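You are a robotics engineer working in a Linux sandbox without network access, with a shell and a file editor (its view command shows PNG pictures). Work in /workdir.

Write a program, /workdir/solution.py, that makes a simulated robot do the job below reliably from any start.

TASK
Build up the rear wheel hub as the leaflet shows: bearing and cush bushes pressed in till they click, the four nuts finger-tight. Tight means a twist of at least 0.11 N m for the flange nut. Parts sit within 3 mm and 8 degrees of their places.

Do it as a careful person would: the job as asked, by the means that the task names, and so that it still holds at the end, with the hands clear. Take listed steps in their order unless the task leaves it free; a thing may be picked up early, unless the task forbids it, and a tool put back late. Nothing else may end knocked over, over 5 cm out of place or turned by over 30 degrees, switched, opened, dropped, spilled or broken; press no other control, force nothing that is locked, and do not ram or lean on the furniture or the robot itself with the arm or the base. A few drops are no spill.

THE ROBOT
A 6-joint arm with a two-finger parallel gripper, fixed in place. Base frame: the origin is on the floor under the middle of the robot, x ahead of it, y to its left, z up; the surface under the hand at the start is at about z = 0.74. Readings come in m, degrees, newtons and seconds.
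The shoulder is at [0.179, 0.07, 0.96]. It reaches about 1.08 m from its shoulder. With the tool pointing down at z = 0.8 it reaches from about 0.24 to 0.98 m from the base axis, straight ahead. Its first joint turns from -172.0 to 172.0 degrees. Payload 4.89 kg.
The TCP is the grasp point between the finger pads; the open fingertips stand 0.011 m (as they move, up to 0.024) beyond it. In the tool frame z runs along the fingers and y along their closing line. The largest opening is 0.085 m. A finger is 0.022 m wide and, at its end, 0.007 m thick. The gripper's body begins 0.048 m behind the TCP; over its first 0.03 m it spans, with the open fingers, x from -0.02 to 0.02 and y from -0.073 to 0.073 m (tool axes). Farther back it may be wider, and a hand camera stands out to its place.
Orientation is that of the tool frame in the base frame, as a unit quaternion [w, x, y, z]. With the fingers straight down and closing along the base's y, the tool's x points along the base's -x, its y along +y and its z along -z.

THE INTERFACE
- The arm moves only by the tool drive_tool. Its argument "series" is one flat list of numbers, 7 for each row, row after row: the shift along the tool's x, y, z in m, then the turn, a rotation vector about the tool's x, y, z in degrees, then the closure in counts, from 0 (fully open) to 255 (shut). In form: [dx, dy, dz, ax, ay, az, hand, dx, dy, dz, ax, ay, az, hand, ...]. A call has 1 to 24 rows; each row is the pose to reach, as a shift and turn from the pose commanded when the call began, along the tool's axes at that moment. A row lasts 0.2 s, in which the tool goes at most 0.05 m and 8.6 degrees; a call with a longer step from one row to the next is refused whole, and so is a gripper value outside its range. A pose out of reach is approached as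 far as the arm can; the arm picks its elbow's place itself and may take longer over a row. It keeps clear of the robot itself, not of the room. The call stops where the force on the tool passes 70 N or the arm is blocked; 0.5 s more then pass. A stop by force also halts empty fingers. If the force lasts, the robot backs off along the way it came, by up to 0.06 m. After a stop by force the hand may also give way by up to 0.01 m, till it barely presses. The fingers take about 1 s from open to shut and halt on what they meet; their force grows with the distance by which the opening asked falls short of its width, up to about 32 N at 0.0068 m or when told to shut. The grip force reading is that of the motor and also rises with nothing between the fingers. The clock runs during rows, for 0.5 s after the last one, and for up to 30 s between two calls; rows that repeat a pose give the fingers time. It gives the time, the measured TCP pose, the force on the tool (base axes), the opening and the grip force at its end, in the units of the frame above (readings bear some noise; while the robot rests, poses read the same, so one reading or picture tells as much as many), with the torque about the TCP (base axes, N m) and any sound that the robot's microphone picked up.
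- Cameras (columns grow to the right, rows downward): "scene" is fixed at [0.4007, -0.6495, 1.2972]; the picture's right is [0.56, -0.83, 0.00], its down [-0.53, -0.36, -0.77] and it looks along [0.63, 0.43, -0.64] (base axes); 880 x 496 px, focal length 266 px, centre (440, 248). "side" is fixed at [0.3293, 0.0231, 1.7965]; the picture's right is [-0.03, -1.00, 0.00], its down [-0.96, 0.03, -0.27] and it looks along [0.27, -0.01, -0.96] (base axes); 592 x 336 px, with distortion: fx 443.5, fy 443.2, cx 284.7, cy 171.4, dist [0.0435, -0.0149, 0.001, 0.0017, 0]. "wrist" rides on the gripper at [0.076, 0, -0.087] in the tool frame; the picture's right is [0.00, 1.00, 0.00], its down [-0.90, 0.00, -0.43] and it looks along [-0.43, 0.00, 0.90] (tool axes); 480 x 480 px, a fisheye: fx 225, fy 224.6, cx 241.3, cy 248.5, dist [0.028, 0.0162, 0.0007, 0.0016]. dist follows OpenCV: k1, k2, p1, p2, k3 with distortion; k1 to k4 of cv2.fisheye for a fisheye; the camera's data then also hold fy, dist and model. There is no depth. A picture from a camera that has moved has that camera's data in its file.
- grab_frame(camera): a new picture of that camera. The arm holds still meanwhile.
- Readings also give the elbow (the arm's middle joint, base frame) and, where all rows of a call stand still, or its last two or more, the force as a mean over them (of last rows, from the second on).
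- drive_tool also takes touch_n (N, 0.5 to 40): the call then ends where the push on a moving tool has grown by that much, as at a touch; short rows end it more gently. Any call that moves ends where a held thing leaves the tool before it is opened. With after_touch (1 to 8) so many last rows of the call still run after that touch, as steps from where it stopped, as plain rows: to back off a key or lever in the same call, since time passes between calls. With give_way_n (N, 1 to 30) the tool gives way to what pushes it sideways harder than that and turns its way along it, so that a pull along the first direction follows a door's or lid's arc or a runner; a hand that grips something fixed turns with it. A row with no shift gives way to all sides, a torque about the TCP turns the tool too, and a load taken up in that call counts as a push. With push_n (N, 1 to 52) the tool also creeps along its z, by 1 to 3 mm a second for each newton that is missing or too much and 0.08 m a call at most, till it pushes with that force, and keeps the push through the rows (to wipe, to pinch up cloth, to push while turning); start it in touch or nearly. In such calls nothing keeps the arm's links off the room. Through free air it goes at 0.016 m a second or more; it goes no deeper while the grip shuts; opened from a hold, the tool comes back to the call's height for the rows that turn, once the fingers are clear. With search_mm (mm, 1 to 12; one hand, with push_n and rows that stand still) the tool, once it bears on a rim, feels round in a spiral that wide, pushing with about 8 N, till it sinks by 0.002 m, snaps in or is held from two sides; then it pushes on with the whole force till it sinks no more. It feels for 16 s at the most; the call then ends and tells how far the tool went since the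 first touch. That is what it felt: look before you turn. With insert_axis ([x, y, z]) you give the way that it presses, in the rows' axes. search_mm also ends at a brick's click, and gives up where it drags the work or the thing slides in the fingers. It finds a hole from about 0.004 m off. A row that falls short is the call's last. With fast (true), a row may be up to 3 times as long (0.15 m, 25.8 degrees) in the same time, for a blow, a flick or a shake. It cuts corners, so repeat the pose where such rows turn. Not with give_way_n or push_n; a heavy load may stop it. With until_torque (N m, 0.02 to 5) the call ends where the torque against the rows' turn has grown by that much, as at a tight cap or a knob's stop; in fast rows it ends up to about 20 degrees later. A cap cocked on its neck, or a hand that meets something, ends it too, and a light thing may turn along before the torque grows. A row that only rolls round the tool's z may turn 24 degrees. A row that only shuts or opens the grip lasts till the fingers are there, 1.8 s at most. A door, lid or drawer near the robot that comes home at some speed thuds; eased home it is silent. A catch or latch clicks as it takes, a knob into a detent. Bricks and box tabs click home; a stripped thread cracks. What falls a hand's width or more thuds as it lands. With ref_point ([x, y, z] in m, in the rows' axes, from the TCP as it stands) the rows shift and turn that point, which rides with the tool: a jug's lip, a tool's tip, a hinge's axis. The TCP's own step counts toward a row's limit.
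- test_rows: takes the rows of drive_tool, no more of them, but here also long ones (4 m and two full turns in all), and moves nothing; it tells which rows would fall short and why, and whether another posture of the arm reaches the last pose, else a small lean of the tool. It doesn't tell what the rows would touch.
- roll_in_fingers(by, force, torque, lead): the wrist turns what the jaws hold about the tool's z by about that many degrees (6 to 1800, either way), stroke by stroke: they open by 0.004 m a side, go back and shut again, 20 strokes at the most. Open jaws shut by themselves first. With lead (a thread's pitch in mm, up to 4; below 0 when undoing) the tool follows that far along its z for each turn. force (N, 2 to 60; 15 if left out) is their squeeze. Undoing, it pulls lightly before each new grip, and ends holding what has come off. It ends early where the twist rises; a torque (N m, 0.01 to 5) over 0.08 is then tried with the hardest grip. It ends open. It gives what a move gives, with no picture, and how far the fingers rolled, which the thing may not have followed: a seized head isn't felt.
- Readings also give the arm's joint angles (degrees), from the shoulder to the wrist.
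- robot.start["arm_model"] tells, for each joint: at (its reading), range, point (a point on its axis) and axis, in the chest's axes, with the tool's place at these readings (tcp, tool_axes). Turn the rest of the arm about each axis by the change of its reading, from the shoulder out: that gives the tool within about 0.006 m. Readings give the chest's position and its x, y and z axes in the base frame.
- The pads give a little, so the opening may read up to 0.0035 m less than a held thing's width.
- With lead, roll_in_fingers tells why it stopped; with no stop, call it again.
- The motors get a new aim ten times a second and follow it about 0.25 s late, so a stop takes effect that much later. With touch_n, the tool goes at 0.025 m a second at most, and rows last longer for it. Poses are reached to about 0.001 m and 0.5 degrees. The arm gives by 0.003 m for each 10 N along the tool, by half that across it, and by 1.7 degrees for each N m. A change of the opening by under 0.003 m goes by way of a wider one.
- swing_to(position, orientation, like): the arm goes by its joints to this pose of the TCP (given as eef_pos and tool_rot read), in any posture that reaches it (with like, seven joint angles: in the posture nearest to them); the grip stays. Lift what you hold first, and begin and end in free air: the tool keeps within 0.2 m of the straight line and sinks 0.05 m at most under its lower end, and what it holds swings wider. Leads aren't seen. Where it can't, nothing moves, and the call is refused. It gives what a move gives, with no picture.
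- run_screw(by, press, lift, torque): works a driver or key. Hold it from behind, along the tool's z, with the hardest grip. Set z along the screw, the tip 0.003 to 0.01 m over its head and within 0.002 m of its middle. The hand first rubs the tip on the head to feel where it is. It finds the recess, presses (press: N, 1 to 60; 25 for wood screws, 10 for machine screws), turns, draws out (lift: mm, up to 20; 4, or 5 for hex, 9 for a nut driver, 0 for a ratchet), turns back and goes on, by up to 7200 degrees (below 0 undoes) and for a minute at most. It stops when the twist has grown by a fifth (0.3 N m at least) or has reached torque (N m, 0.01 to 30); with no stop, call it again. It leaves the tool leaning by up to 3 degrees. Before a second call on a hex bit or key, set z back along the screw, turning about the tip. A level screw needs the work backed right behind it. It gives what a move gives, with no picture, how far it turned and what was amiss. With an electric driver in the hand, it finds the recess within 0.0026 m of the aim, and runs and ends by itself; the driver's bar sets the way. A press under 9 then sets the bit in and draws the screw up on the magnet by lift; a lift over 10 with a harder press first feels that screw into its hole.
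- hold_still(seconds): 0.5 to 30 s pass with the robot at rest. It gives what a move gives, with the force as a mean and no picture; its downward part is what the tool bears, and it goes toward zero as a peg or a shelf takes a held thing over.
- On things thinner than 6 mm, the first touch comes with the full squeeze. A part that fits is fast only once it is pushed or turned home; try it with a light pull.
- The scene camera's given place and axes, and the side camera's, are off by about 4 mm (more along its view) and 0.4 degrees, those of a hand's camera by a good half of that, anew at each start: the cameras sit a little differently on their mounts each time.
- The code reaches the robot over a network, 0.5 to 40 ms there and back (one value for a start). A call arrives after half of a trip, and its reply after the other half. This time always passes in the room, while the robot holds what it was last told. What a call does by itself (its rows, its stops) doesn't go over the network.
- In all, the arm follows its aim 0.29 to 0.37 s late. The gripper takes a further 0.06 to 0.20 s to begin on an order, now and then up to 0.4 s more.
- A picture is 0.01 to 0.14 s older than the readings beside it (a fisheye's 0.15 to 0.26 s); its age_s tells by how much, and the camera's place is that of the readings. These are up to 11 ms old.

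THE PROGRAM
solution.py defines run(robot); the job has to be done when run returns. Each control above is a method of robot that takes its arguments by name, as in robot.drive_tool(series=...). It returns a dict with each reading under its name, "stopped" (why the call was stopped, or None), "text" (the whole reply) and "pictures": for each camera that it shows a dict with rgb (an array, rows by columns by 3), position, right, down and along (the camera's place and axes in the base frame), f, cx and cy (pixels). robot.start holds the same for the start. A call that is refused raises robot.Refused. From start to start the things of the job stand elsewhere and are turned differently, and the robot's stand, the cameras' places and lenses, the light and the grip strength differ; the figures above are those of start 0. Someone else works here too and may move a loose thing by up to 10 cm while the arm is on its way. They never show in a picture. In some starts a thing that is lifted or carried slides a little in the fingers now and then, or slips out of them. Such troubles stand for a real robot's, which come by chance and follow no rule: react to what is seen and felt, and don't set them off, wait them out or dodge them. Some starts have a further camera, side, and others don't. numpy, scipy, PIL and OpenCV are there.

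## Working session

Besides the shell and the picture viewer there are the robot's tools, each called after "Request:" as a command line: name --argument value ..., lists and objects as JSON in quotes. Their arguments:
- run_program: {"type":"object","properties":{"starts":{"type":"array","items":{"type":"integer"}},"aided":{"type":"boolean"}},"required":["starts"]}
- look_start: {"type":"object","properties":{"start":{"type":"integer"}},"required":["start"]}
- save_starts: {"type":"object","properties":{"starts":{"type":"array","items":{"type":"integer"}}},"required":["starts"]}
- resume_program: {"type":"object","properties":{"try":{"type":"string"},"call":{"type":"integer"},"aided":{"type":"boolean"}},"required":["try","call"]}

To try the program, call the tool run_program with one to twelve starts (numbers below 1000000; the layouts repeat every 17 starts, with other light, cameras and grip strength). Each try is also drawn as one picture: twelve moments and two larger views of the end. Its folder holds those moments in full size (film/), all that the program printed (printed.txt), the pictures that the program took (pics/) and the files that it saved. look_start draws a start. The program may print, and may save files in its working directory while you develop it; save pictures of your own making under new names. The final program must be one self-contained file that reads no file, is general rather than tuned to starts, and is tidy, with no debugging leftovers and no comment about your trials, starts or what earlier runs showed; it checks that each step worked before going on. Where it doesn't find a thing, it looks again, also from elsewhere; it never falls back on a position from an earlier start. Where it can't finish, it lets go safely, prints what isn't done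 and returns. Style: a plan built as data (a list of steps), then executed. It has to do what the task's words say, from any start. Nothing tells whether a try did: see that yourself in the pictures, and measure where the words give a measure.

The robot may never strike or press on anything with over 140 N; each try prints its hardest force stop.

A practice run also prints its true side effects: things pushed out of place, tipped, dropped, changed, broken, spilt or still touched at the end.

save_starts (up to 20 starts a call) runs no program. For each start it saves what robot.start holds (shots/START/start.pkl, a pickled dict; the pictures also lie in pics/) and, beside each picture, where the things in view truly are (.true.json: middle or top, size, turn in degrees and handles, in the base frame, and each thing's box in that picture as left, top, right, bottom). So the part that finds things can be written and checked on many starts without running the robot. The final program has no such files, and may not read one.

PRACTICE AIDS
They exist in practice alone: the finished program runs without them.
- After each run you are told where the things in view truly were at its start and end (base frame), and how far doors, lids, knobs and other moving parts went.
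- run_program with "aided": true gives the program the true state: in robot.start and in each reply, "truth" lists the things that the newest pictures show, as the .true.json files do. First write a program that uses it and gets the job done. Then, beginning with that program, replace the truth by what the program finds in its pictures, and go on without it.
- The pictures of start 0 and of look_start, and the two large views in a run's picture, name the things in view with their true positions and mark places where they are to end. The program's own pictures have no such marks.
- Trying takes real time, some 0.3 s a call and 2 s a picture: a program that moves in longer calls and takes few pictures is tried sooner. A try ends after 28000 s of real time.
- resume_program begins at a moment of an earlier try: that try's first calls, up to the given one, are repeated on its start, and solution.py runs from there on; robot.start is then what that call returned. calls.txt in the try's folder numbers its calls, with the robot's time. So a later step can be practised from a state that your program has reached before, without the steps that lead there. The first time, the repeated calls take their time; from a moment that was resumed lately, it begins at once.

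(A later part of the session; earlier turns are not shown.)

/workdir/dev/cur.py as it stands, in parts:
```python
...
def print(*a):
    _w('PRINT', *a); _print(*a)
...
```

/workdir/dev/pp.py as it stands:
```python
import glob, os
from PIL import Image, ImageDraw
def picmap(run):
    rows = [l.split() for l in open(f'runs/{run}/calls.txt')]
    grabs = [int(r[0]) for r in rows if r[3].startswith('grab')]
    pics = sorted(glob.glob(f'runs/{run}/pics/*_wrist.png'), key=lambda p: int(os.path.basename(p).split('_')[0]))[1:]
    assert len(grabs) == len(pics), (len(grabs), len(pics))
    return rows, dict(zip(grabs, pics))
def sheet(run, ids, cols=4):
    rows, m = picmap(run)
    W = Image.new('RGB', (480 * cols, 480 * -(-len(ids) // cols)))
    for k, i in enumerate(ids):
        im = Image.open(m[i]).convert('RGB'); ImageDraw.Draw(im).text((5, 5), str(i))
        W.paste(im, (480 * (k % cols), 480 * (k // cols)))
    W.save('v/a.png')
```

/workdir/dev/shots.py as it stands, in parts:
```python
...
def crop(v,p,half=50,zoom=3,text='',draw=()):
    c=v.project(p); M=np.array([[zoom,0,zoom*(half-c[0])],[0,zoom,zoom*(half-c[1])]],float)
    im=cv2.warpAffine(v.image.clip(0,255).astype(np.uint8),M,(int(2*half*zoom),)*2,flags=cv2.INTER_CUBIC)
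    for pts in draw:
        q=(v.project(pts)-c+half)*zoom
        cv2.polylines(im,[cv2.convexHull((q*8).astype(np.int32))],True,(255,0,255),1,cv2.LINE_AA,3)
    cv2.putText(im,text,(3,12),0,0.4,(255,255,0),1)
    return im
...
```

View /workdir/v/a.png

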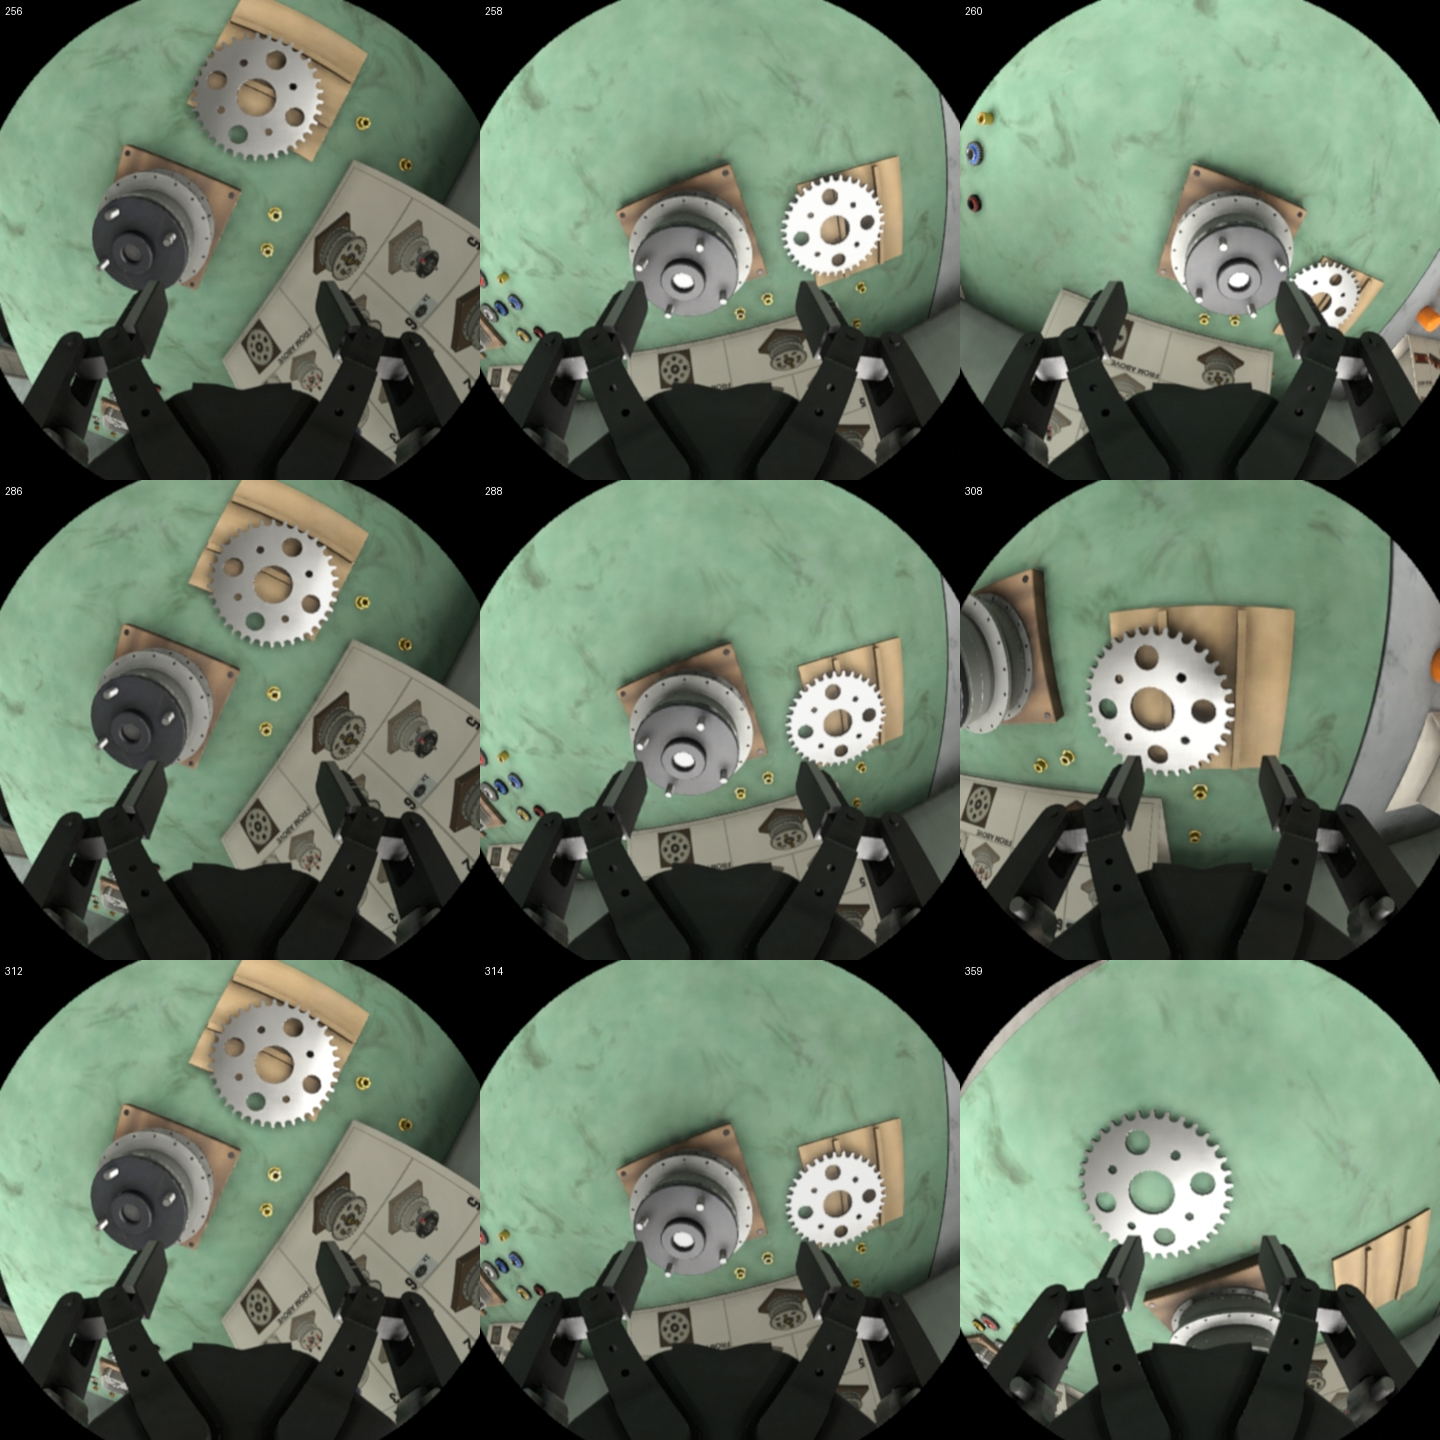

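Request:
run_program --starts '[204,205,206,207,208,221,222,223,224,225,226,232]'

```text
start 204: the program ran to its end; ended at 1212 s after 642 calls; force stops 0; side effects: none; picture: runs/068_start204/film.png
truly, at the start (base frame, m): distance tube middle [0.573, 0.119, 0.762], turned 179.0 degrees; sprocket carrier middle [0.508, -0.167, 0.761], turned 142.0 degrees; bright drive sprocket middle [0.653, 0.279, 0.757], turned -101.0 degrees; axle collar middle [0.8, 0.02, 0.75], turned -29.0 degrees; wheel bearing middle [0.532, -0.003, 0.746], turned 23.0 degrees; cush bush middle [0.632, -0.287, 0.752], turned 141.0 degrees; cush bush middle [0.639, -0.094, 0.752], turned -60.0 degrees; cush bush middle [0.538, -0.29, 0.752], turned 73.0 degrees; cush bush middle [0.687, -0.324, 0.752], turned 177.0 degrees; flange nut middle [0.796, 0.221, 0.746], turned 138.0 degrees; flange nut middle [0.824, 0.332, 0.746], turned 76.0 degrees; flange nut middle [0.854, 0.273, 0.746], turned -118.0 degrees; flange nut middle [0.719, -0.157, 0.746], turned -147.0 degrees
truly, at the end (base frame, m): distance tube middle [0.66, 0.03, 0.793], turned 92.0 degrees; sprocket carrier middle [0.66, 0.03, 0.833], turned -180.0 degrees; bright drive sprocket middle [0.661, 0.031, 0.841], turned -90.0 degrees; axle collar middle [0.66, 0.03, 0.852], turned -74.0 degrees; wheel bearing middle [0.66, 0.03, 0.822], turned 120.0 degrees; cush bush middle [0.66, 0.067, 0.818], turned 77.0 degrees; cush bush middle [0.697, 0.03, 0.818], turned -126.0 degrees; cush bush middle [0.623, 0.03, 0.818], turned 7.0 degrees; cush bush middle [0.66, -0.007, 0.818], turned 113.0 degrees; flange nut middle [0.63, -0.001, 0.85], turned 120.0 degrees; flange nut middle [0.691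, -0.001, 0.85], turned -1.0 degrees; flange nut middle [0.63, 0.06, 0.85], turned 78.0 degrees; flange nut middle [0.691, 0.06, 0.85], turned 137.0 degrees; sprocket board middle [0.653, 0.279, 0.747], turned -101.0 degrees; hub leaflet middle [0.941, 0.03, 0.873], turned -90.0 degrees
bearing: the bearing is not where it was seen

start 205: the program ran to its end; ended at 1234 s after 666 calls; force stops 0; side effects: none; picture: runs/068_start205/film.png
truly, at the start (base frame, m): distance tube middle [0.345, -0.835, 0.762], turned -142.0 degrees; sprocket carrier middle [0.39, -0.728, 0.761], turned -157.0 degrees; bright drive sprocket middle [0.546, -0.267, 0.757], turned -147.0 degrees; axle collar middle [0.593, -0.592, 0.75], turned 72.0 degrees; wheel bearing middle [0.626, -0.554, 0.746], turned -49.0 degrees; cush bush middle [0.232, -0.407, 0.752], turned -166.0 degrees; cush bush middle [0.261, -0.569, 0.752], turned -154.0 degrees; cush bush middle [0.347, -0.605, 0.752], turned 66.0 degrees; cush bush middle [0.336, -0.509, 0.752], turned -43.0 degrees; flange nut middle [0.778, -0.259, 0.746], turned -86.0 degrees; flange nut middle [0.608, -0.463, 0.746], turned -24.0 degrees; flange nut middle [0.366, -0.43, 0.746], turned -46.0 degrees; flange nut middle [0.658, -0.42, 0.746], turned -58.0 degrees; sprocket board middle [0.546, -0.267, 0.747], turned -147.0 degrees
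truly, at the end (base frame, m): distance tube middle [0.488, -0.516, 0.793], turned 150.0 degrees; sprocket carrier middle [0.488, -0.516, 0.833], turned 134.0 degrees; bright drive sprocket middle [0.489, -0.516, 0.841], turned -136.0 degrees; axle collar middle [0.487, -0.516, 0.852], turned 108.0 degrees; wheel bearing middle [0.488, -0.516, 0.822], turned -106.0 degrees; cush bush middle [0.514, -0.49, 0.818], turned 120.0 degrees; cush bush middle [0.462, -0.542, 0.818], turned -60.0 degrees; cush bush middle [0.462, -0.49, 0.818], turned -1.0 degrees; cush bush middle [0.514, -0.542, 0.818], turned -108.0 degrees; flange nut middle [0.487, -0.559, 0.85], turned -68.0 degrees; flange nut middle [0.445, -0.516, 0.85], turned 38.0 degrees; flange nut middle [0.531, -0.517, 0.85], turned -86.0 degrees; flange nut middle [0.488, -0.473, 0.85], turned -154.0 degrees; sprocket board middle [0.546, -0.267, 0.747], turned -147.0 degrees; hub leaflet middle [0.666, -0.731, 0.873], turned -135.0 degrees
cush bush 4: the cush bush is not where it was seen
sprocket carrier: a move was cut short: stopped in row 2: the held thing left the tool; the commanded pose is now the measured one
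While freeing the hand: the sprocket carrier has slipped out of the fingers

start 206: the program ran to its end; ended at 1097 s after 605 calls; force stops 0; side effects: none; picture: runs/068_start206/film.png
truly, at the start (base frame, m): distance tube middle [0.774, -0.214, 0.762], turned -150.0 degrees; sprocket carrier middle [0.885, -0.234, 0.761], turned -69.0 degrees; bright drive sprocket middle [0.708, 0.207, 0.757], turned -62.0 degrees; axle collar middle [0.749, -0.154, 0.75], turned 135.0 degrees; wheel bearing middle [0.94, -0.112, 0.746], turned 96.0 degrees; cush bush middle [0.644, -0.233, 0.752], turned -23.0 degrees; cush bush middle [0.951, -0.043, 0.752], turned -23.0 degrees; cush bush middle [0.658, 0.028, 0.752], turned 4.0 degrees; cush bush middle [0.808, -0.388, 0.752], turned 90.0 degrees; flange nut middle [0.908, 0.079, 0.746], turned -124.0 degrees; flange nut middle [0.868, 0.257, 0.746], turned 140.0 degrees; flange nut middle [0.904, 0.131, 0.746], turned 63.0 degrees; flange nut middle [0.865, 0.203, 0.746], turned 39.0 degrees; sprocket board middle [0.708, 0.207, 0.747], turned -62.0 degrees; indicator bulb middle [0.635, 0.525, 0.762], turned -90.0 degrees; stop lamp bulb middle [0.635, 0.58, 0.765], turned -90.0 degrees
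truly, at the end (base frame, m): distance tube middle [0.81, -0.02, 0.793], turned 127.0 degrees; sprocket carrier middle [0.81, -0.02, 0.833], turned -91.0 degrees; bright drive sprocket middle [0.811, -0.02, 0.841], turned -91.0 degrees; axle collar middle [0.81, -0.02, 0.852], turned 71.0 degrees; wheel bearing middle [0.81, -0.02, 0.822], turned 100.0 degrees; cush bush middle [0.773, -0.02, 0.818], turned -90.0 degrees; cush bush middle [0.847, -0.02, 0.818], turned -32.0 degrees; cush bush middle [0.81, 0.017, 0.818], turned -60.0 degrees; cush bush middle [0.81, -0.057, 0.818], turned 21.0 degrees; flange nut middle [0.841, 0.01, 0.85], turned -140.0 degrees; flange nut middle [0.84, -0.051, 0.85], turned 61.0 degrees; flange nut middle [0.779, -0.05, 0.85], turned 52.0 degrees; flange nut middle [0.78, 0.011, 0.85], turned -49.0 degrees; sprocket board middle [0.708, 0.207, 0.747], turned -62.0 degrees; hub leaflet middle [1.091, -0.02, 0.873], turned -90.0 degrees

start 207: the program ran to its end; ended at 1300 s after 698 calls; force stops 0; side effects: none; picture: runs/068_start207/film.png
truly, at the start (base frame, m): distance tube middle [0.437, -0.33, 0.762], turned 15.0 degrees; sprocket carrier middle [0.427, -0.629, 0.761], turned -111.0 degrees; bright drive sprocket middle [0.661, -0.298, 0.757], turned -136.0 degrees; axle collar middle [0.284, -0.554, 0.75], turned -64.0 degrees; wheel bearing middle [0.391, -0.418, 0.746], turned -87.0 degrees; cush bush middle [0.387, -0.311, 0.752], turned -8.0 degrees; cush bush middle [0.308, -0.728, 0.752], turned 7.0 degrees; cush bush middle [0.59, -0.565, 0.752], turned -142.0 degrees; cush bush middle [0.22, -0.433, 0.752], turned 138.0 degrees; flange nut middle [0.889, -0.432, 0.746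], turned 147.0 degrees; flange nut middle [0.921, -0.308, 0.746], turned 25.0 degrees; flange nut middle [0.66, -0.486, 0.746], turned -21.0 degrees; flange nut middle [0.543, -0.341, 0.746], turned 56.0 degrees
truly, at the end (base frame, m): distance tube middle [0.523, -0.481, 0.793], turned -73.0 degrees; sprocket carrier middle [0.523, -0.481, 0.833], turned -136.0 degrees; bright drive sprocket middle [0.524, -0.481, 0.841], turned 134.0 degrees; axle collar middle [0.523, -0.481, 0.852], turned -129.0 degrees; wheel bearing middle [0.523, -0.481, 0.822], turned 10.0 degrees; cush bush middle [0.549, -0.455, 0.818], turned -76.0 degrees; cush bush middle [0.497, -0.507, 0.818], turned -59.0 degrees; cush bush middle [0.549, -0.507, 0.818], turned -138.0 degrees; cush bush middle [0.497, -0.455, 0.818], turned 71.0 degrees; flange nut middle [0.524, -0.438, 0.85], turned 151.0 degrees; flange nut middle [0.523, -0.524, 0.85], turned -70.0 degrees; flange nut middle [0.566, -0.481, 0.85], turned 150.0 degrees; flange nut middle [0.48, -0.48, 0.85], turned 154.0 degrees; sprocket board middle [0.661, -0.298, 0.747], turned -136.0 degrees; hub leaflet middle [0.738, -0.668, 0.873], turned -137.0 degrees
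bearing: the bearing has slipped out of the fingers
sprocket: the sprocket has slid in the fingers

start 208: the program ran to its end; ended at 1324 s after 706 calls; force stops 0; side effects: none; picture: runs/068_start208/film.png
truly, at the start (base frame, m): distance tube middle [0.28, -0.616, 0.762], turned -9.0 degrees; sprocket carrier middle [0.238, -0.731, 0.761], turned -110.0 degrees; bright drive sprocket middle [0.545, -0.441, 0.757], turned -127.0 degrees; axle collar middle [0.029, -0.604, 0.75], turned -44.0 degrees; wheel bearing middle [0.126, -0.824, 0.746], turned -142.0 degrees; cush bush middle [0.338, -0.684, 0.752], turned -79.0 degrees; cush bush middle [0.29, -0.847, 0.752], turned -152.0 degrees; cush bush middle [0.487, -0.703, 0.752], turned 100.0 degrees; cush bush middle [0.163, -0.632, 0.752], turned -5.0 degrees; flange nut middle [0.801, -0.502, 0.746], turned 8.0 degrees; flange nut middle [0.72, -0.395, 0.746], turned -142.0 degrees; flange nut middle [0.295, -0.535, 0.746], turned -178.0 degrees; flange nut middle [0.427, -0.726, 0.746], turned -58.0 degrees; sprocket board middle [0.545, -0.441, 0.747], turned -127.0 degrees
truly, at the end (base frame, m): distance tube middle [0.417, -0.587, 0.793], turned 174.0 degrees; sprocket carrier middle [0.418, -0.587, 0.833], turned -135.0 degrees; bright drive sprocket middle [0.418, -0.587, 0.841], turned -136.0 degrees; axle collar middle [0.417, -0.587, 0.852], turned -123.0 degrees; wheel bearing middle [0.417, -0.587, 0.822], turned 150.0 degrees; cush bush middle [0.443, -0.561, 0.818], turned -87.0 degrees; cush bush middle [0.391, -0.613, 0.818], turned -149.0 degrees; cush bush middle [0.443, -0.613, 0.818], turned 98.0 degrees; cush bush middle [0.391, -0.561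, 0.818], turned -65.0 degrees; flange nut middle [0.418, -0.544, 0.85], turned 31.0 degrees; flange nut middle [0.417, -0.63, 0.85], turned 149.0 degrees; flange nut middle [0.461, -0.587, 0.85], turned -171.0 degrees; flange nut middle [0.375, -0.587, 0.85], turned -87.0 degrees; sprocket board middle [0.545, -0.441, 0.747], turned -127.0 degrees; hub leaflet middle [0.648, -0.732, 0.873], turned -133.0 degrees
distance tube: a move was cut short: stopped in row 12: the held thing left the tool; the commanded pose is now the measured one
While freeing the hand: the distance tube has slipped out of the fingers
flange nut 2: the flange nut has slid in the fingers

start 221: the program ran to its end; ended at 1128 s after 614 calls; force stops 0; side effects: none; picture: runs/068_start221/film.png
truly, at the start (base frame, m): distance tube middle [0.573, 0.119, 0.762], turned 179.0 degrees; sprocket carrier middle [0.508, -0.167, 0.761], turned 142.0 degrees; bright drive sprocket middle [0.653, 0.28, 0.757], turned -101.0 degrees; axle collar middle [0.8, 0.02, 0.75], turned -29.0 degrees; wheel bearing middle [0.532, -0.003, 0.746], turned 23.0 degrees; cush bush middle [0.632, -0.287, 0.752], turned 141.0 degrees; cush bush middle [0.639, -0.094, 0.752], turned -60.0 degrees; cush bush middle [0.538, -0.29, 0.752], turned 73.0 degrees; cush bush middle [0.687, -0.324, 0.752], turned 177.0 degrees; flange nut middle [0.796, 0.222, 0.746], turned 138.0 degrees; flange nut middle [0.824, 0.332, 0.746], turned 76.0 degrees; flange nut middle [0.854, 0.273, 0.746], turned -118.0 degrees; flange nut middle [0.719, -0.157, 0.746], turned -147.0 degrees; red-ringed bright gear middle [0.56, -0.495, 0.748], turned -90.0 degrees; blue-ringed bright gear middle [0.65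, -0.415, 0.748], turned -90.0 degrees; blue-ringed dark gear middle [0.65, -0.495, 0.748], turned -90.0 degrees
truly, at the end (base frame, m): distance tube middle [0.66, 0.03, 0.793], turned 93.0 degrees; sprocket carrier middle [0.66, 0.03, 0.833], turned 180.0 degrees; bright drive sprocket middle [0.66, 0.031, 0.841], turned -90.0 degrees; axle collar middle [0.66, 0.03, 0.852], turned -82.0 degrees; wheel bearing middle [0.66, 0.03, 0.822], turned 15.0 degrees; cush bush middle [0.66, 0.067, 0.818], turned 85.0 degrees; cush bush middle [0.697, 0.03, 0.818], turned -123.0 degrees; cush bush middle [0.623, 0.03, 0.818], turned 9.0 degrees; cush bush middle [0.66, -0.007, 0.818], turned 108.0 degrees; flange nut middle [0.63, 0.0, 0.85], turned 135.0 degrees; flange nut middle [0.69, 0.0, 0.85], turned 0.0 degrees; flange nut middle [0.63, 0.061, 0.85], turned 134.0 degrees; flange nut middle [0.691, 0.061, 0.85], turned 134.0 degrees; sprocket board middle [0.653, 0.28, 0.747], turned -101.0 degrees; hub leaflet middle [0.941, 0.03, 0.873], turned -90.0 degrees

start 222: the program ran to its end; ended at 1096 s after 610 calls; force stops 0; side effects: none; picture: runs/068_start222/film.png
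truly, at the start (base frame, m): distance tube middle [0.345, -0.835, 0.762], turned -142.0 degrees; sprocket carrier middle [0.39, -0.728, 0.761], turned -157.0 degrees; bright drive sprocket middle [0.546, -0.267, 0.757], turned -147.0 degrees; axle collar middle [0.593, -0.592, 0.75], turned 72.0 degrees; wheel bearing middle [0.626, -0.554, 0.746], turned -49.0 degrees; cush bush middle [0.232, -0.407, 0.752], turned -166.0 degrees; cush bush middle [0.261, -0.569, 0.752], turned -154.0 degrees; cush bush middle [0.347, -0.605, 0.752], turned 66.0 degrees; cush bush middle [0.336, -0.509, 0.752], turned -43.0 degrees; flange nut middle [0.778, -0.259, 0.746], turned -86.0 degrees; flange nut middle [0.608, -0.463, 0.746], turned -24.0 degrees; flange nut middle [0.366, -0.43, 0.746], turned -46.0 degrees; flange nut middle [0.658, -0.42, 0.746], turned -58.0 degrees; sprocket board middle [0.546, -0.267, 0.747], turned -147.0 degrees; indicator bulb middle [0.75, -0.007, 0.762], turned -135.0 degrees; indicator lens middle [0.831, -0.053, 0.765], turned -135.0 degrees
truly, at the end (base frame, m): distance tube middle [0.488, -0.516, 0.793], turned 152.0 degrees; sprocket carrier middle [0.488, -0.516, 0.833], turned -136.0 degrees; bright drive sprocket middle [0.488, -0.516, 0.841], turned -136.0 degrees; axle collar middle [0.488, -0.516, 0.852], turned 109.0 degrees; wheel bearing middle [0.488, -0.516, 0.822], turned -115.0 degrees; cush bush middle [0.514, -0.49, 0.818], turned 132.0 degrees; cush bush middle [0.462, -0.542, 0.818], turned 135.0 degrees; cush bush middle [0.462, -0.49, 0.818], turned 5.0 degrees; cush bush middle [0.514, -0.542, 0.818], turned -109.0 degrees; flange nut middle [0.488, -0.559, 0.85], turned -90.0 degrees; flange nut middle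 [0.445, -0.516, 0.85], turned 33.0 degrees; flange nut middle [0.531, -0.517, 0.85], turned -32.0 degrees; flange nut middle [0.489, -0.473, 0.85], turned -151.0 degrees; sprocket board middle [0.546, -0.267, 0.747], turned -147.0 degrees; hub leaflet middle [0.666, -0.731, 0.873], turned -135.0 degrees

start 223: the program ran to its end; ended at 1473 s after 794 calls; force stops 0; side effects: none; picture: runs/068_start223/film.png
truly, at the start (base frame, m): distance tube middle [0.774, -0.214, 0.762], turned -150.0 degrees; sprocket carrier middle [0.885, -0.233, 0.761], turned -69.0 degrees; bright drive sprocket middle [0.708, 0.207, 0.757], turned -62.0 degrees; axle collar middle [0.749, -0.153, 0.75], turned 135.0 degrees; wheel bearing middle [0.94, -0.111, 0.746], turned 96.0 degrees; cush bush middle [0.644, -0.232, 0.752], turned -23.0 degrees; cush bush middle [0.951, -0.042, 0.752], turned -23.0 degrees; cush bush middle [0.658, 0.029, 0.752], turned 4.0 degrees; cush bush middle [0.808, -0.388, 0.752], turned 90.0 degrees; flange nut middle [0.908, 0.079, 0.746], turned -124.0 degrees; flange nut middle [0.867, 0.257, 0.746], turned 140.0 degrees; flange nut middle [0.904, 0.132, 0.746], turned 63.0 degrees; flange nut middle [0.865, 0.204, 0.746], turned 39.0 degrees; sprocket board middle [0.708, 0.207, 0.747], turned -62.0 degrees
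truly, at the end (base frame, m): distance tube middle [0.81, -0.02, 0.793], turned -27.0 degrees; sprocket carrier middle [0.81, -0.02, 0.833], turned -91.0 degrees; bright drive sprocket middle [0.81, -0.019, 0.841], turned -91.0 degrees; axle collar middle [0.81, -0.02, 0.852], turned 71.0 degrees; wheel bearing middle [0.81, -0.02, 0.822], turned 102.0 degrees; cush bush middle [0.773, -0.02, 0.818], turned -91.0 degrees; cush bush middle [0.847, -0.02, 0.818], turned -28.0 degrees; cush bush middle [0.81, 0.017, 0.818], turned -57.0 degrees; cush bush middle [0.81, -0.057, 0.818], turned 29.0 degrees; flange nut middle [0.841, 0.01, 0.85], turned -47.0 degrees; flange nut middle [0.84, -0.051, 0.85], turned 73.0 degrees; flange nut middle [0.779, -0.05, 0.85], turned 59.0 degrees; flange nut middle [0.78, 0.011, 0.85], turned -44.0 degrees; sprocket board middle [0.708, 0.207, 0.747], turned -62.0 degrees; hub leaflet middle [1.091, -0.02, 0.873], turned -90.0 degrees
distance tube: the distance tube has slipped out of the fingers
sprocket carrier: the sprocket carrier is not where it was seen
sprocket carrier: a move was cut short: stopped in row 2: the held thing left the tool; the commanded pose is now the measured one
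While freeing the hand: the sprocket carrier has slipped out of the fingers
sprocket carrier: a move was cut short: stopped in row 2: the held thing left the tool; the commanded pose is now the measured one
While freeing the hand: the sprocket carrier has slipped out of the fingers
sprocket carrier: a move was cut short: stopped in row 5: the held thing left the tool; the commanded pose is now the measured one
While freeing the hand: the sprocket carrier has slipped out of the fingers

start 224: the program ran to its end; ended at 1395 s after 750 calls; force stops 0; side effects: none; picture: runs/068_start224/film.png
truly, at the start (base frame, m): distance tube middle [0.437, -0.33, 0.762], turned 15.0 degrees; sprocket carrier middle [0.427, -0.629, 0.761], turned -111.0 degrees; bright drive sprocket middle [0.661, -0.298, 0.757], turned -136.0 degrees; axle collar middle [0.284, -0.554, 0.75], turned -64.0 degrees; wheel bearing middle [0.391, -0.418, 0.746], turned -87.0 degrees; cush bush middle [0.387, -0.311, 0.752], turned -8.0 degrees; cush bush middle [0.308, -0.728, 0.752], turned 7.0 degrees; cush bush middle [0.59, -0.565, 0.752], turned -142.0 degrees; cush bush middle [0.22, -0.433, 0.752], turned 138.0 degrees; flange nut middle [0.889, -0.432, 0.746], turned 147.0 degrees; flange nut middle [0.921, -0.308, 0.746], turned 25.0 degrees; flange nut middle [0.66, -0.486, 0.746], turned -21.0 degrees; flange nut middle [0.543, -0.341, 0.746], turned 56.0 degrees
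truly, at the end (base frame, m): distance tube middle [0.523, -0.48, 0.793], turned -76.0 degrees; sprocket carrier middle [0.523, -0.481, 0.833], turned -135.0 degrees; bright drive sprocket middle [0.524, -0.481, 0.841], turned 134.0 degrees; axle collar middle [0.523, -0.481, 0.852], turned -130.0 degrees; wheel bearing middle [0.523, -0.481, 0.822], turned -150.0 degrees; cush bush middle [0.549, -0.507, 0.818], turned 74.0 degrees; cush bush middle [0.497, -0.507, 0.818], turned -56.0 degrees; cush bush middle [0.549, -0.455, 0.818], turned -144.0 degrees; cush bush middle [0.497, -0.455, 0.818], turned 75.0 degrees; flange nut middle [0.524, -0.438, 0.85], turned 149.0 degrees; flange nut middle [0.523, -0.524, 0.85], turned -71.0 degrees; flange nut middle [0.566, -0.481, 0.85], turned -28.0 degrees; flange nut middle [0.48, -0.481, 0.85], turned 29.0 degrees; sprocket board middle [0.661, -0.298, 0.747], turned -136.0 degrees; hub leaflet middle [0.738, -0.668, 0.873], turned -137.0 degrees
cush bush 1: the cush bush is not where it was seen
flange nut 2: a move was cut short: stopped in row 11: the held thing left the tool; the commanded pose is now the measured one
While freeing the hand: the flange nut has slipped out of the fingers

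start 225: the program ran to its end; ended at 1096 s after 600 calls; force stops 0; side effects: none; picture: runs/068_start225/film.png
truly, at the start (base frame, m): distance tube middle [0.28, -0.616, 0.762], turned -9.0 degrees; sprocket carrier middle [0.238, -0.731, 0.761], turned -110.0 degrees; bright drive sprocket middle [0.545, -0.441, 0.757], turned -127.0 degrees; axle collar middle [0.029, -0.604, 0.75], turned -44.0 degrees; wheel bearing middle [0.126, -0.824, 0.746], turned -142.0 degrees; cush bush middle [0.338, -0.684, 0.752], turned -79.0 degrees; cush bush middle [0.29, -0.847, 0.752], turned -152.0 degrees; cush bush middle [0.487, -0.703, 0.752], turned 100.0 degrees; cush bush middle [0.163, -0.632, 0.752], turned -5.0 degrees; flange nut middle [0.801, -0.502, 0.746], turned 8.0 degrees; flange nut middle [0.72, -0.395, 0.746], turned -142.0 degrees; flange nut middle [0.295, -0.535, 0.746], turned -178.0 degrees; flange nut middle [0.427, -0.726, 0.746], turned -58.0 degrees; sprocket board middle [0.545, -0.441, 0.747], turned -127.0 degrees; indicator bulb middle [0.679, -0.078, 0.762], turned -135.0 degrees; indicator lens middle [0.76, -0.124, 0.765], turned -135.0 degrees
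truly, at the end (base frame, m): distance tube middle [0.417, -0.587, 0.793], turned -75.0 degrees; sprocket carrier middle [0.417, -0.587, 0.833], turned -135.0 degrees; bright drive sprocket middle [0.418, -0.587, 0.841], turned -135.0 degrees; axle collar middle [0.417, -0.587, 0.852], turned -110.0 degrees; wheel bearing middle [0.417, -0.587, 0.822], turned 150.0 degrees; cush bush middle [0.443, -0.561, 0.818], turned -149.0 degrees; cush bush middle [0.391, -0.613, 0.818], turned 141.0 degrees; cush bush middle [0.443, -0.613, 0.818], turned 96.0 degrees; cush bush middle [0.391, -0.561, 0.818], turned -67.0 degrees; flange nut middle [0.418, -0.544, 0.85], turned 30.0 degrees; flange nut middle [0.417, -0.63, 0.85], turned 153.0 degrees; flange nut middle [0.46, -0.587, 0.85], turned -172.0 degrees; flange nut middle [0.374, -0.587, 0.85], turned -87.0 degrees; sprocket board middle [0.545, -0.441, 0.747], turned -127.0 degrees; hub leaflet middle [0.648, -0.732, 0.873], turned -133.0 degrees

start 226: the program ran to its end; ended at 1223 s after 659 calls; force stops 0; side effects: none; picture: runs/068_start226/film.png
truly, at the start (base frame, m): distance tube middle [0.523, -0.625, 0.762], turned -41.0 degrees; sprocket carrier middle [0.363, -0.562, 0.761], turned -38.0 degrees; bright drive sprocket middle [0.723, -0.327, 0.757], turned -132.0 degrees; axle collar middle [0.189, -0.639, 0.75], turned -82.0 degrees; wheel bearing middle [0.376, -0.708, 0.746], turned 55.0 degrees; cush bush middle [0.41, -0.379, 0.752], turned -94.0 degrees; cush bush middle [0.581, -0.283, 0.752], turned 121.0 degrees; cush bush middle [0.324, -0.295, 0.752], turned 110.0 degrees; cush bush middle [0.284, -0.637, 0.752], turned -81.0 degrees; flange nut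 middle [0.698, -0.492, 0.746], turned 126.0 degrees; flange nut middle [0.461, -0.315, 0.746], turned 37.0 degrees; flange nut middle [0.453, -0.504, 0.746], turned 46.0 degrees; flange nut middle [0.449, -0.417, 0.746], turned -40.0 degrees; blue-ringed bright gear middle [0.237, -0.753, 0.748], turned -135.0 degrees; red-ringed dark gear middle [0.301, -0.817, 0.748], turned -135.0 degrees; red-ringed bright gear middle [0.117, -0.746, 0.748], turned -135.0 degrees
truly, at the end (base frame, m): distance tube middle [0.559, -0.445, 0.793], turned -104.0 degrees; sprocket carrier middle [0.559, -0.446, 0.833], turned -46.0 degrees; bright drive sprocket middle [0.559, -0.445, 0.841], turned -136.0 degrees; axle collar middle [0.558, -0.445, 0.852], turned -145.0 degrees; wheel bearing middle [0.559, -0.445, 0.822], turned 150.0 degrees; cush bush middle [0.585, -0.472, 0.818], turned -154.0 degrees; cush bush middle [0.532, -0.419, 0.818], turned 62.0 degrees; cush bush middle [0.585, -0.419, 0.818], turned 47.0 degrees; flange nut middle [0.558, -0.489, 0.85], turned 128.0 degrees; flange nut middle [0.559, -0.403, 0.85], turned -30.0 degrees; flange nut middle [0.516, -0.445, 0.85], turned -27.0 degrees; flange nut middle [0.602, -0.446, 0.85], turned -120.0 degrees; sprocket board middle [0.723, -0.327, 0.747], turned -132.0 degrees; hub leaflet middle [0.768, -0.641, 0.873], turned -135.0 degrees
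bearing: the bearing is not where it was seen
flange nut 2: the flange nut has slid in the fingers

start 232: the program ran to its end; ended at 1281 s after 689 calls; force stops 0; side effects: none; picture: runs/068_start232/film.png
truly, at the start (base frame, m): distance tube middle [0.746, 0.387, 0.762], turned -171.0 degrees; sprocket carrier middle [0.939, 0.215, 0.761], turned -50.0 degrees; bright drive sprocket middle [0.517, 0.397, 0.757], turned -34.0 degrees; axle collar middle [0.777, 0.243, 0.75], turned -64.0 degrees; wheel bearing middle [1.089, 0.239, 0.746], turned -37.0 degrees; cush bush middle [0.688, 0.092, 0.752], turned 174.0 degrees; cush bush middle [0.811, 0.068, 0.752], turned -157.0 degrees; cush bush middle [0.799, 0.417, 0.752], turned 126.0 degrees; cush bush middle [0.796, 0.345, 0.752], turned -89.0 degrees; flange nut middle [0.418, 0.492, 0.746], turned -19.0 degrees; flange nut middle [0.699, 0.74, 0.746], turned 118.0 degrees; flange nut middle [0.587, 0.671, 0.746], turned 7.0 degrees; flange nut middle [0.573, 0.226, 0.746], turned -38.0 degrees; sprocket board middle [0.517, 0.397, 0.747], turned -34.0 degrees
truly, at the end (base frame, m): distance tube middle [0.693, 0.312, 0.793], turned 171.0 degrees; sprocket carrier middle [0.693, 0.311, 0.833], turned -135.0 degrees; bright drive sprocket middle [0.693, 0.311, 0.841], turned -45.0 degrees; axle collar middle [0.693, 0.311, 0.852], turned 108.0 degrees; wheel bearing middle [0.693, 0.311, 0.822], turned 166.0 degrees; cush bush middle [0.667, 0.285, 0.818], turned 114.0 degrees; cush bush middle [0.719, 0.285, 0.818], turned -78.0 degrees; cush bush middle [0.719, 0.337, 0.818], turned 120.0 degrees; cush bush middle [0.667, 0.337, 0.818], turned -89.0 degrees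; flange nut middle [0.65, 0.311, 0.85], turned -98.0 degrees; flange nut middle [0.693, 0.268, 0.85], turned 123.0 degrees; flange nut middle [0.736, 0.311, 0.85], turned -58.0 degrees; flange nut middle [0.693, 0.354, 0.85], turned -59.0 degrees; sprocket board middle [0.517, 0.397, 0.747], turned -34.0 degrees; hub leaflet middle [0.941, 0.464, 0.873], turned -46.0 degrees
cush bush 2: it does not go in
cush bush 4: the cush bush is not where it was seen
```

```bash
cd /workdir && python3 - <<'E'
import sys; sys.path[:0]=['dev']
from pp import *
for run,a,b in (('068_start226',330,480),('068_start223',380,800)):
    rows,m=picmap(run)
    print(run,' '.join(f"{r[0]}:{float(r[1]):.0f}{r[3][0]}" for r in rows if a<float(r[1])<b))
from PIL import Image, ImageDraw
W=Image.new('RGB',(1280,960))
for i,n in enumerate([204,205,206,207,208,221,222,223,224,225,226,232]):
    im=Image.open(f'runs/068_start{n}/film.png').convert('RGB')
    c=im.crop((880,750,1040,910)).resize((320,320),Image.LANCZOS)
    ImageDraw.Draw(c).text((4,4),str(n),fill='white')
    W.paste(c,(i%4*320,i//4*320))
W.save('v/ends068.png')
E
```

```text
068_start226 195:332d 196:334d 197:334d 198:336d 199:336d 200:341d 201:342d 202:346d 203:346g 204:349d 205:349g 206:352d 207:352g 208:354d 209:354g 210:360d 211:360g 212:365d 213:365g 214:367d 215:368s 216:370d 217:371d 218:372d 219:376d 220:376g 221:377s 222:379d 223:381d 224:382d 225:383d 226:384d 227:389d 228:390d 229:395d 230:395g 231:398d 232:398g 233:400d 234:400g 235:403d 236:403g 237:407d 238:407g 239:412d 240:412g 241:414d 242:415s 243:416d 244:418d 245:419d 246:421d 247:424d 248:426d 249:427d 250:433d 251:434d 252:434g 253:439d 254:439g 255:440d 256:441s 257:443d 258:444d 259:445d 260:449d 261:452d 262:453d 263:454d 264:461d 265:461g 266:464d 267:464g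 268:467d 269:467g 270:470d 271:470g 272:473d 273:473g 274:477d 275:478d 276:479s
068_start223 223:381d 224:381g 225:386d 226:386g 227:391d 228:391g 229:392d 230:393s 231:395d 232:397d 233:398d 234:402d 235:402g 236:402s 237:405d 238:406d 239:407d 240:408d 241:409d 242:414d 243:415d 244:425d 245:425g 246:428d 247:428g 248:430d 249:430g 250:433d 251:433g 252:438d 253:438g 254:439d 255:440d 256:442d 257:442g 258:446d 259:446g 260:448d 261:448g 262:451d 263:451g 264:454d 265:454g 266:457d 267:457g 268:461d 269:461g 270:481d 271:481g 272:484d 273:485d 274:486s 275:488d 276:490d 277:492d 278:493d 279:495d 280:496d 281:498d 282:498g 283:501d 284:501g 285:504d 286:504g 287:507d 288:507g 289:511d 290:511g 291:514d 292:514g 293:516d 294:516g 295:519d 296:519g 297:522d 298:522g 299:525d 300:525g 301:529d 302:529g 303:554d 304:556d 305:556g 306:560d 307:561d 308:562s 309:564d 310:565d 311:567d 312:568d 313:570d 314:571d 315:576d 316:578d 317:578g 318:581d 319:581g 320:584d 321:584g 322:586d 323:586g 324:590d 325:590g 326:593d 327:593g 328:595d 329:595g 330:598d 331:598g 332:602d 333:602g 334:604d 335:604g 336:608d 337:608g 338:624d 339:624g 340:627d 341:628d 342:629s 343:631d 344:633d 345:634d 346:636d 347:637d 348:638d 349:639d 350:643d 351:643g 352:646d 353:646g 354:649d 355:649g 356:652d 357:652g 358:655d 359:655g 360:658d 361:658g 362:661d 363:661g 364:664d 365:664g 366:667d 367:667g 368:669d 369:669g 370:673d 371:673g 372:697d 373:697g 374:702d 375:703d 376:704d 377:705s 378:707d 379:709d 380:710d 381:713d 382:713g 383:714s 384:716d 385:720d 386:720d 387:722d 388:723d 389:724d 390:727d 391:728d 392:731d 393:731g 394:734d 395:734g 396:737d 397:737g 398:740d 399:740g 400:744d 401:744g 402:746d 403:747s 404:749d 405:751d 406:752d 407:755d 408:755g 409:756s 410:758d 411:760d 412:761d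 413:762d 414:763d 415:767d 416:768d 417:770d 418:770d 419:775d 420:776d 421:780d 422:780g 423:783d 424:783g 425:786d 426:786g 427:788d 428:788g 429:793d 430:793g 431:798d 432:798g
```

View /workdir/v/ends068.png

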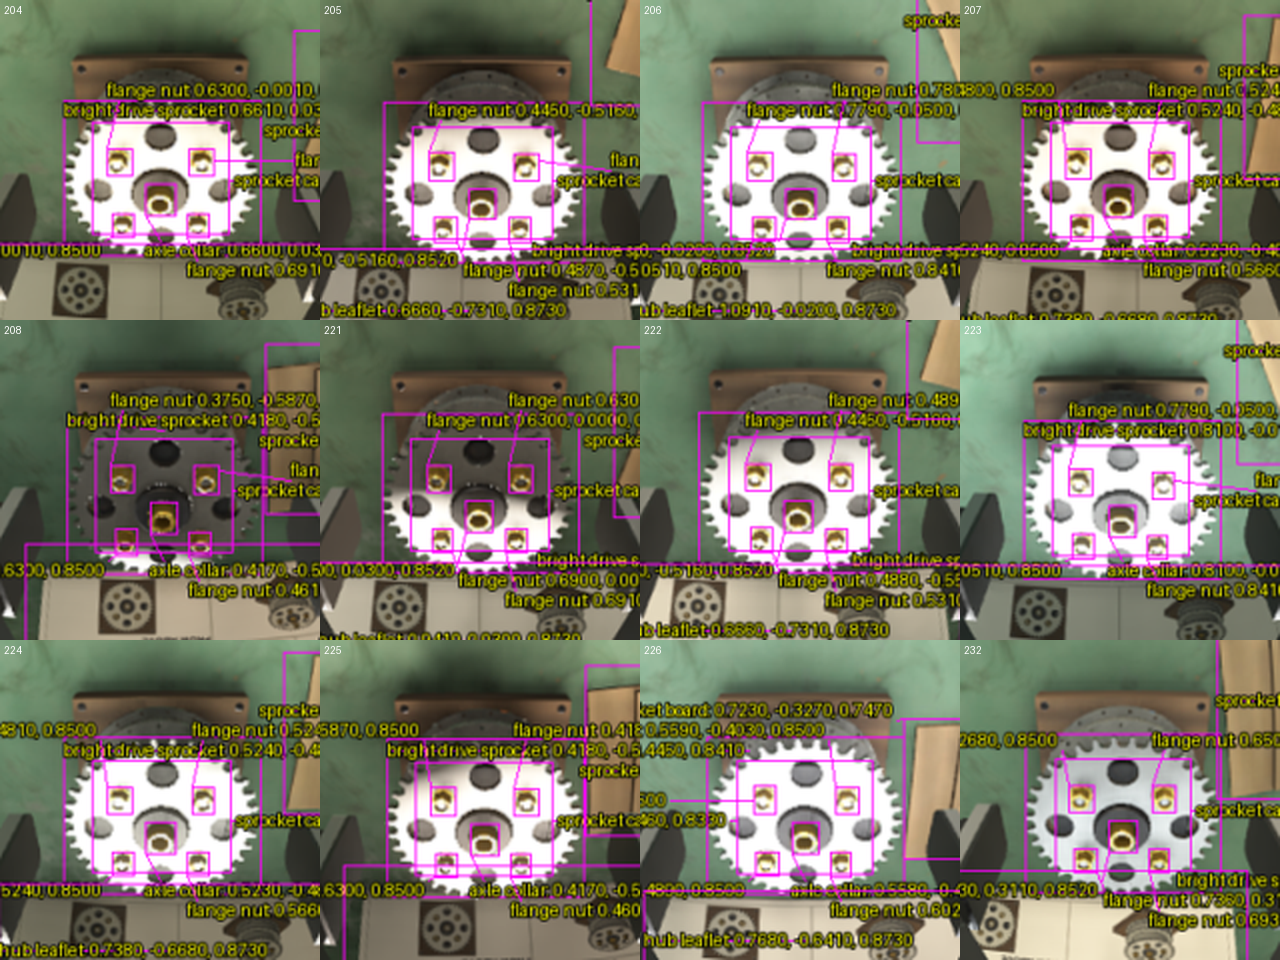

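```bash
cd /workdir && python3 - <<'E'
import sys,os; sys.path[:0]=['dev']
from pp import *
sheet('068_start226',[230,232,234],3); os.rename('v/a.png','v/b226.png')
sheet('068_start223',[253,271,288,305,323,339,357,373,382],3)
E
```

```text
(no output)
```

View /workdir/v/b226.png

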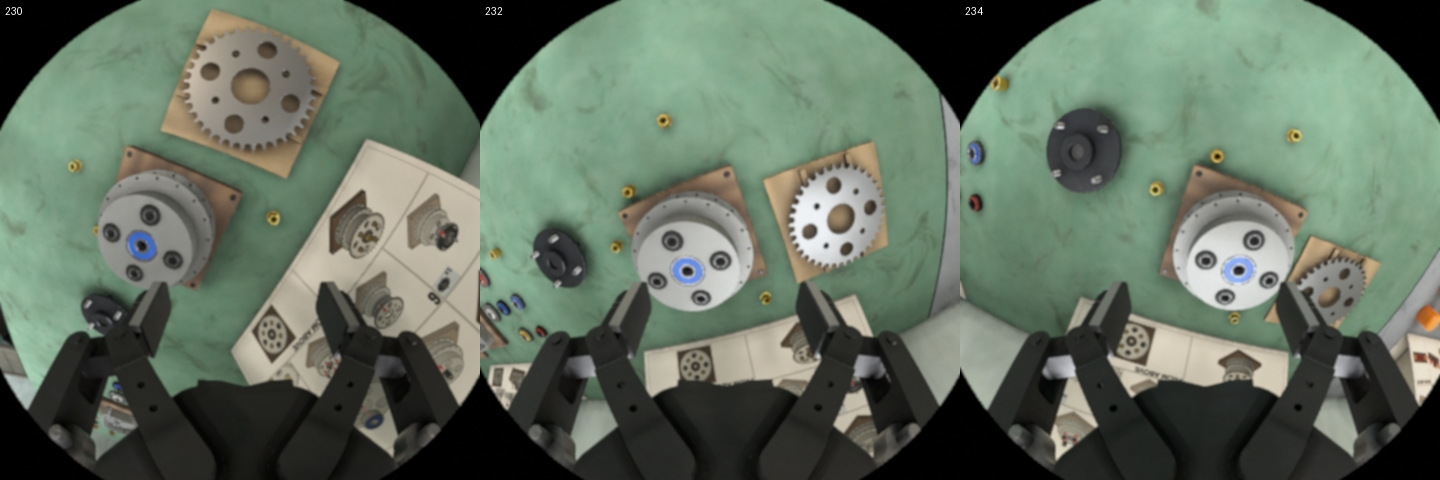

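View /workdir/v/a.png

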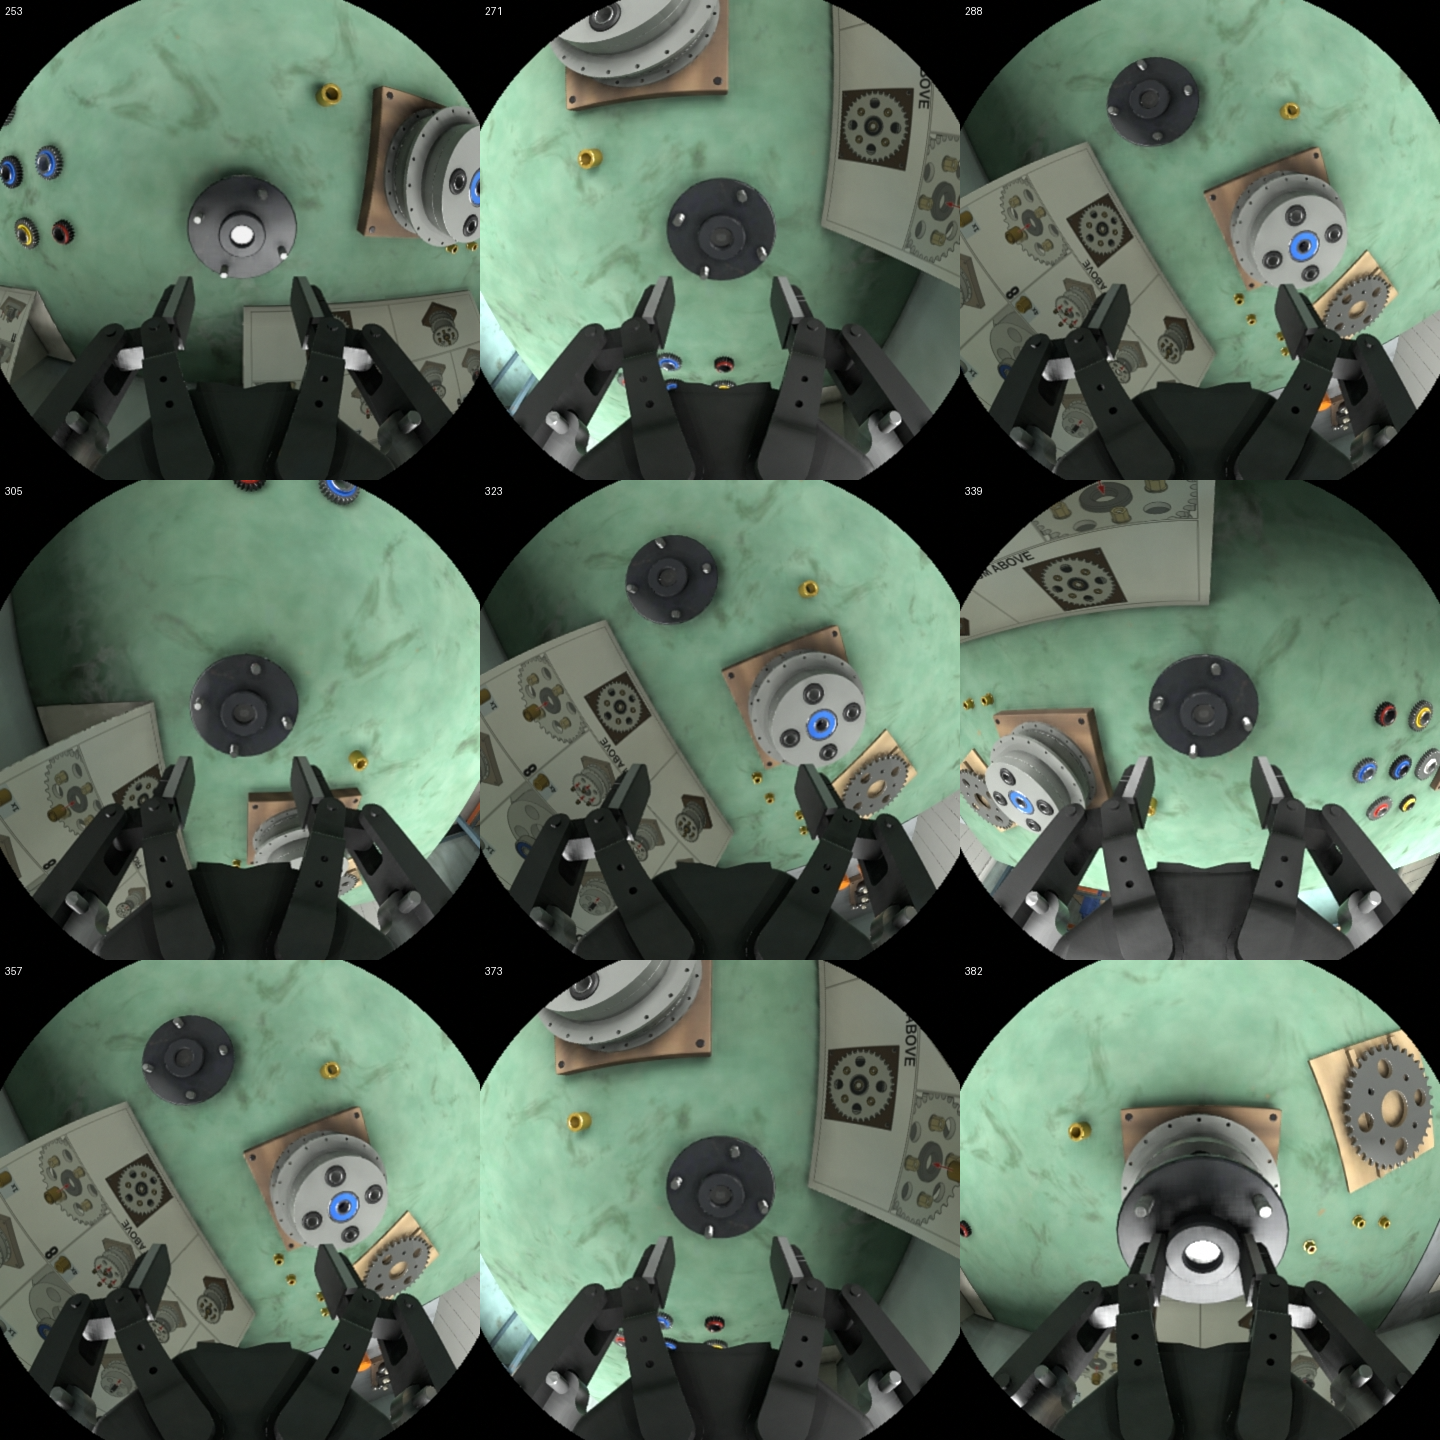

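```bash
cd /workdir && cmp solution.py runs/068_start232/solution.py && cmp solution.py runs/067_start192/solution.py && echo "same file"; for k in "slipped out" "has slid" "does not go in" "not where it was seen" "Stopped\|Not sure\|tight"; do echo "$k: $(cat runs/06[78]_*/printed.txt | grep -c "$k") times in $(grep -l "$k" runs/06[78]_*/printed.txt | wc -l) tries"; done
```

```text
same file
slipped out: 15 times in 10 tries
has slid: 4 times in 4 tries
does not go in: 2 times in 2 tries
not where it was seen: 8 times in 8 tries
Stopped\|Not sure\|tight: 0 times in 0 tries
```

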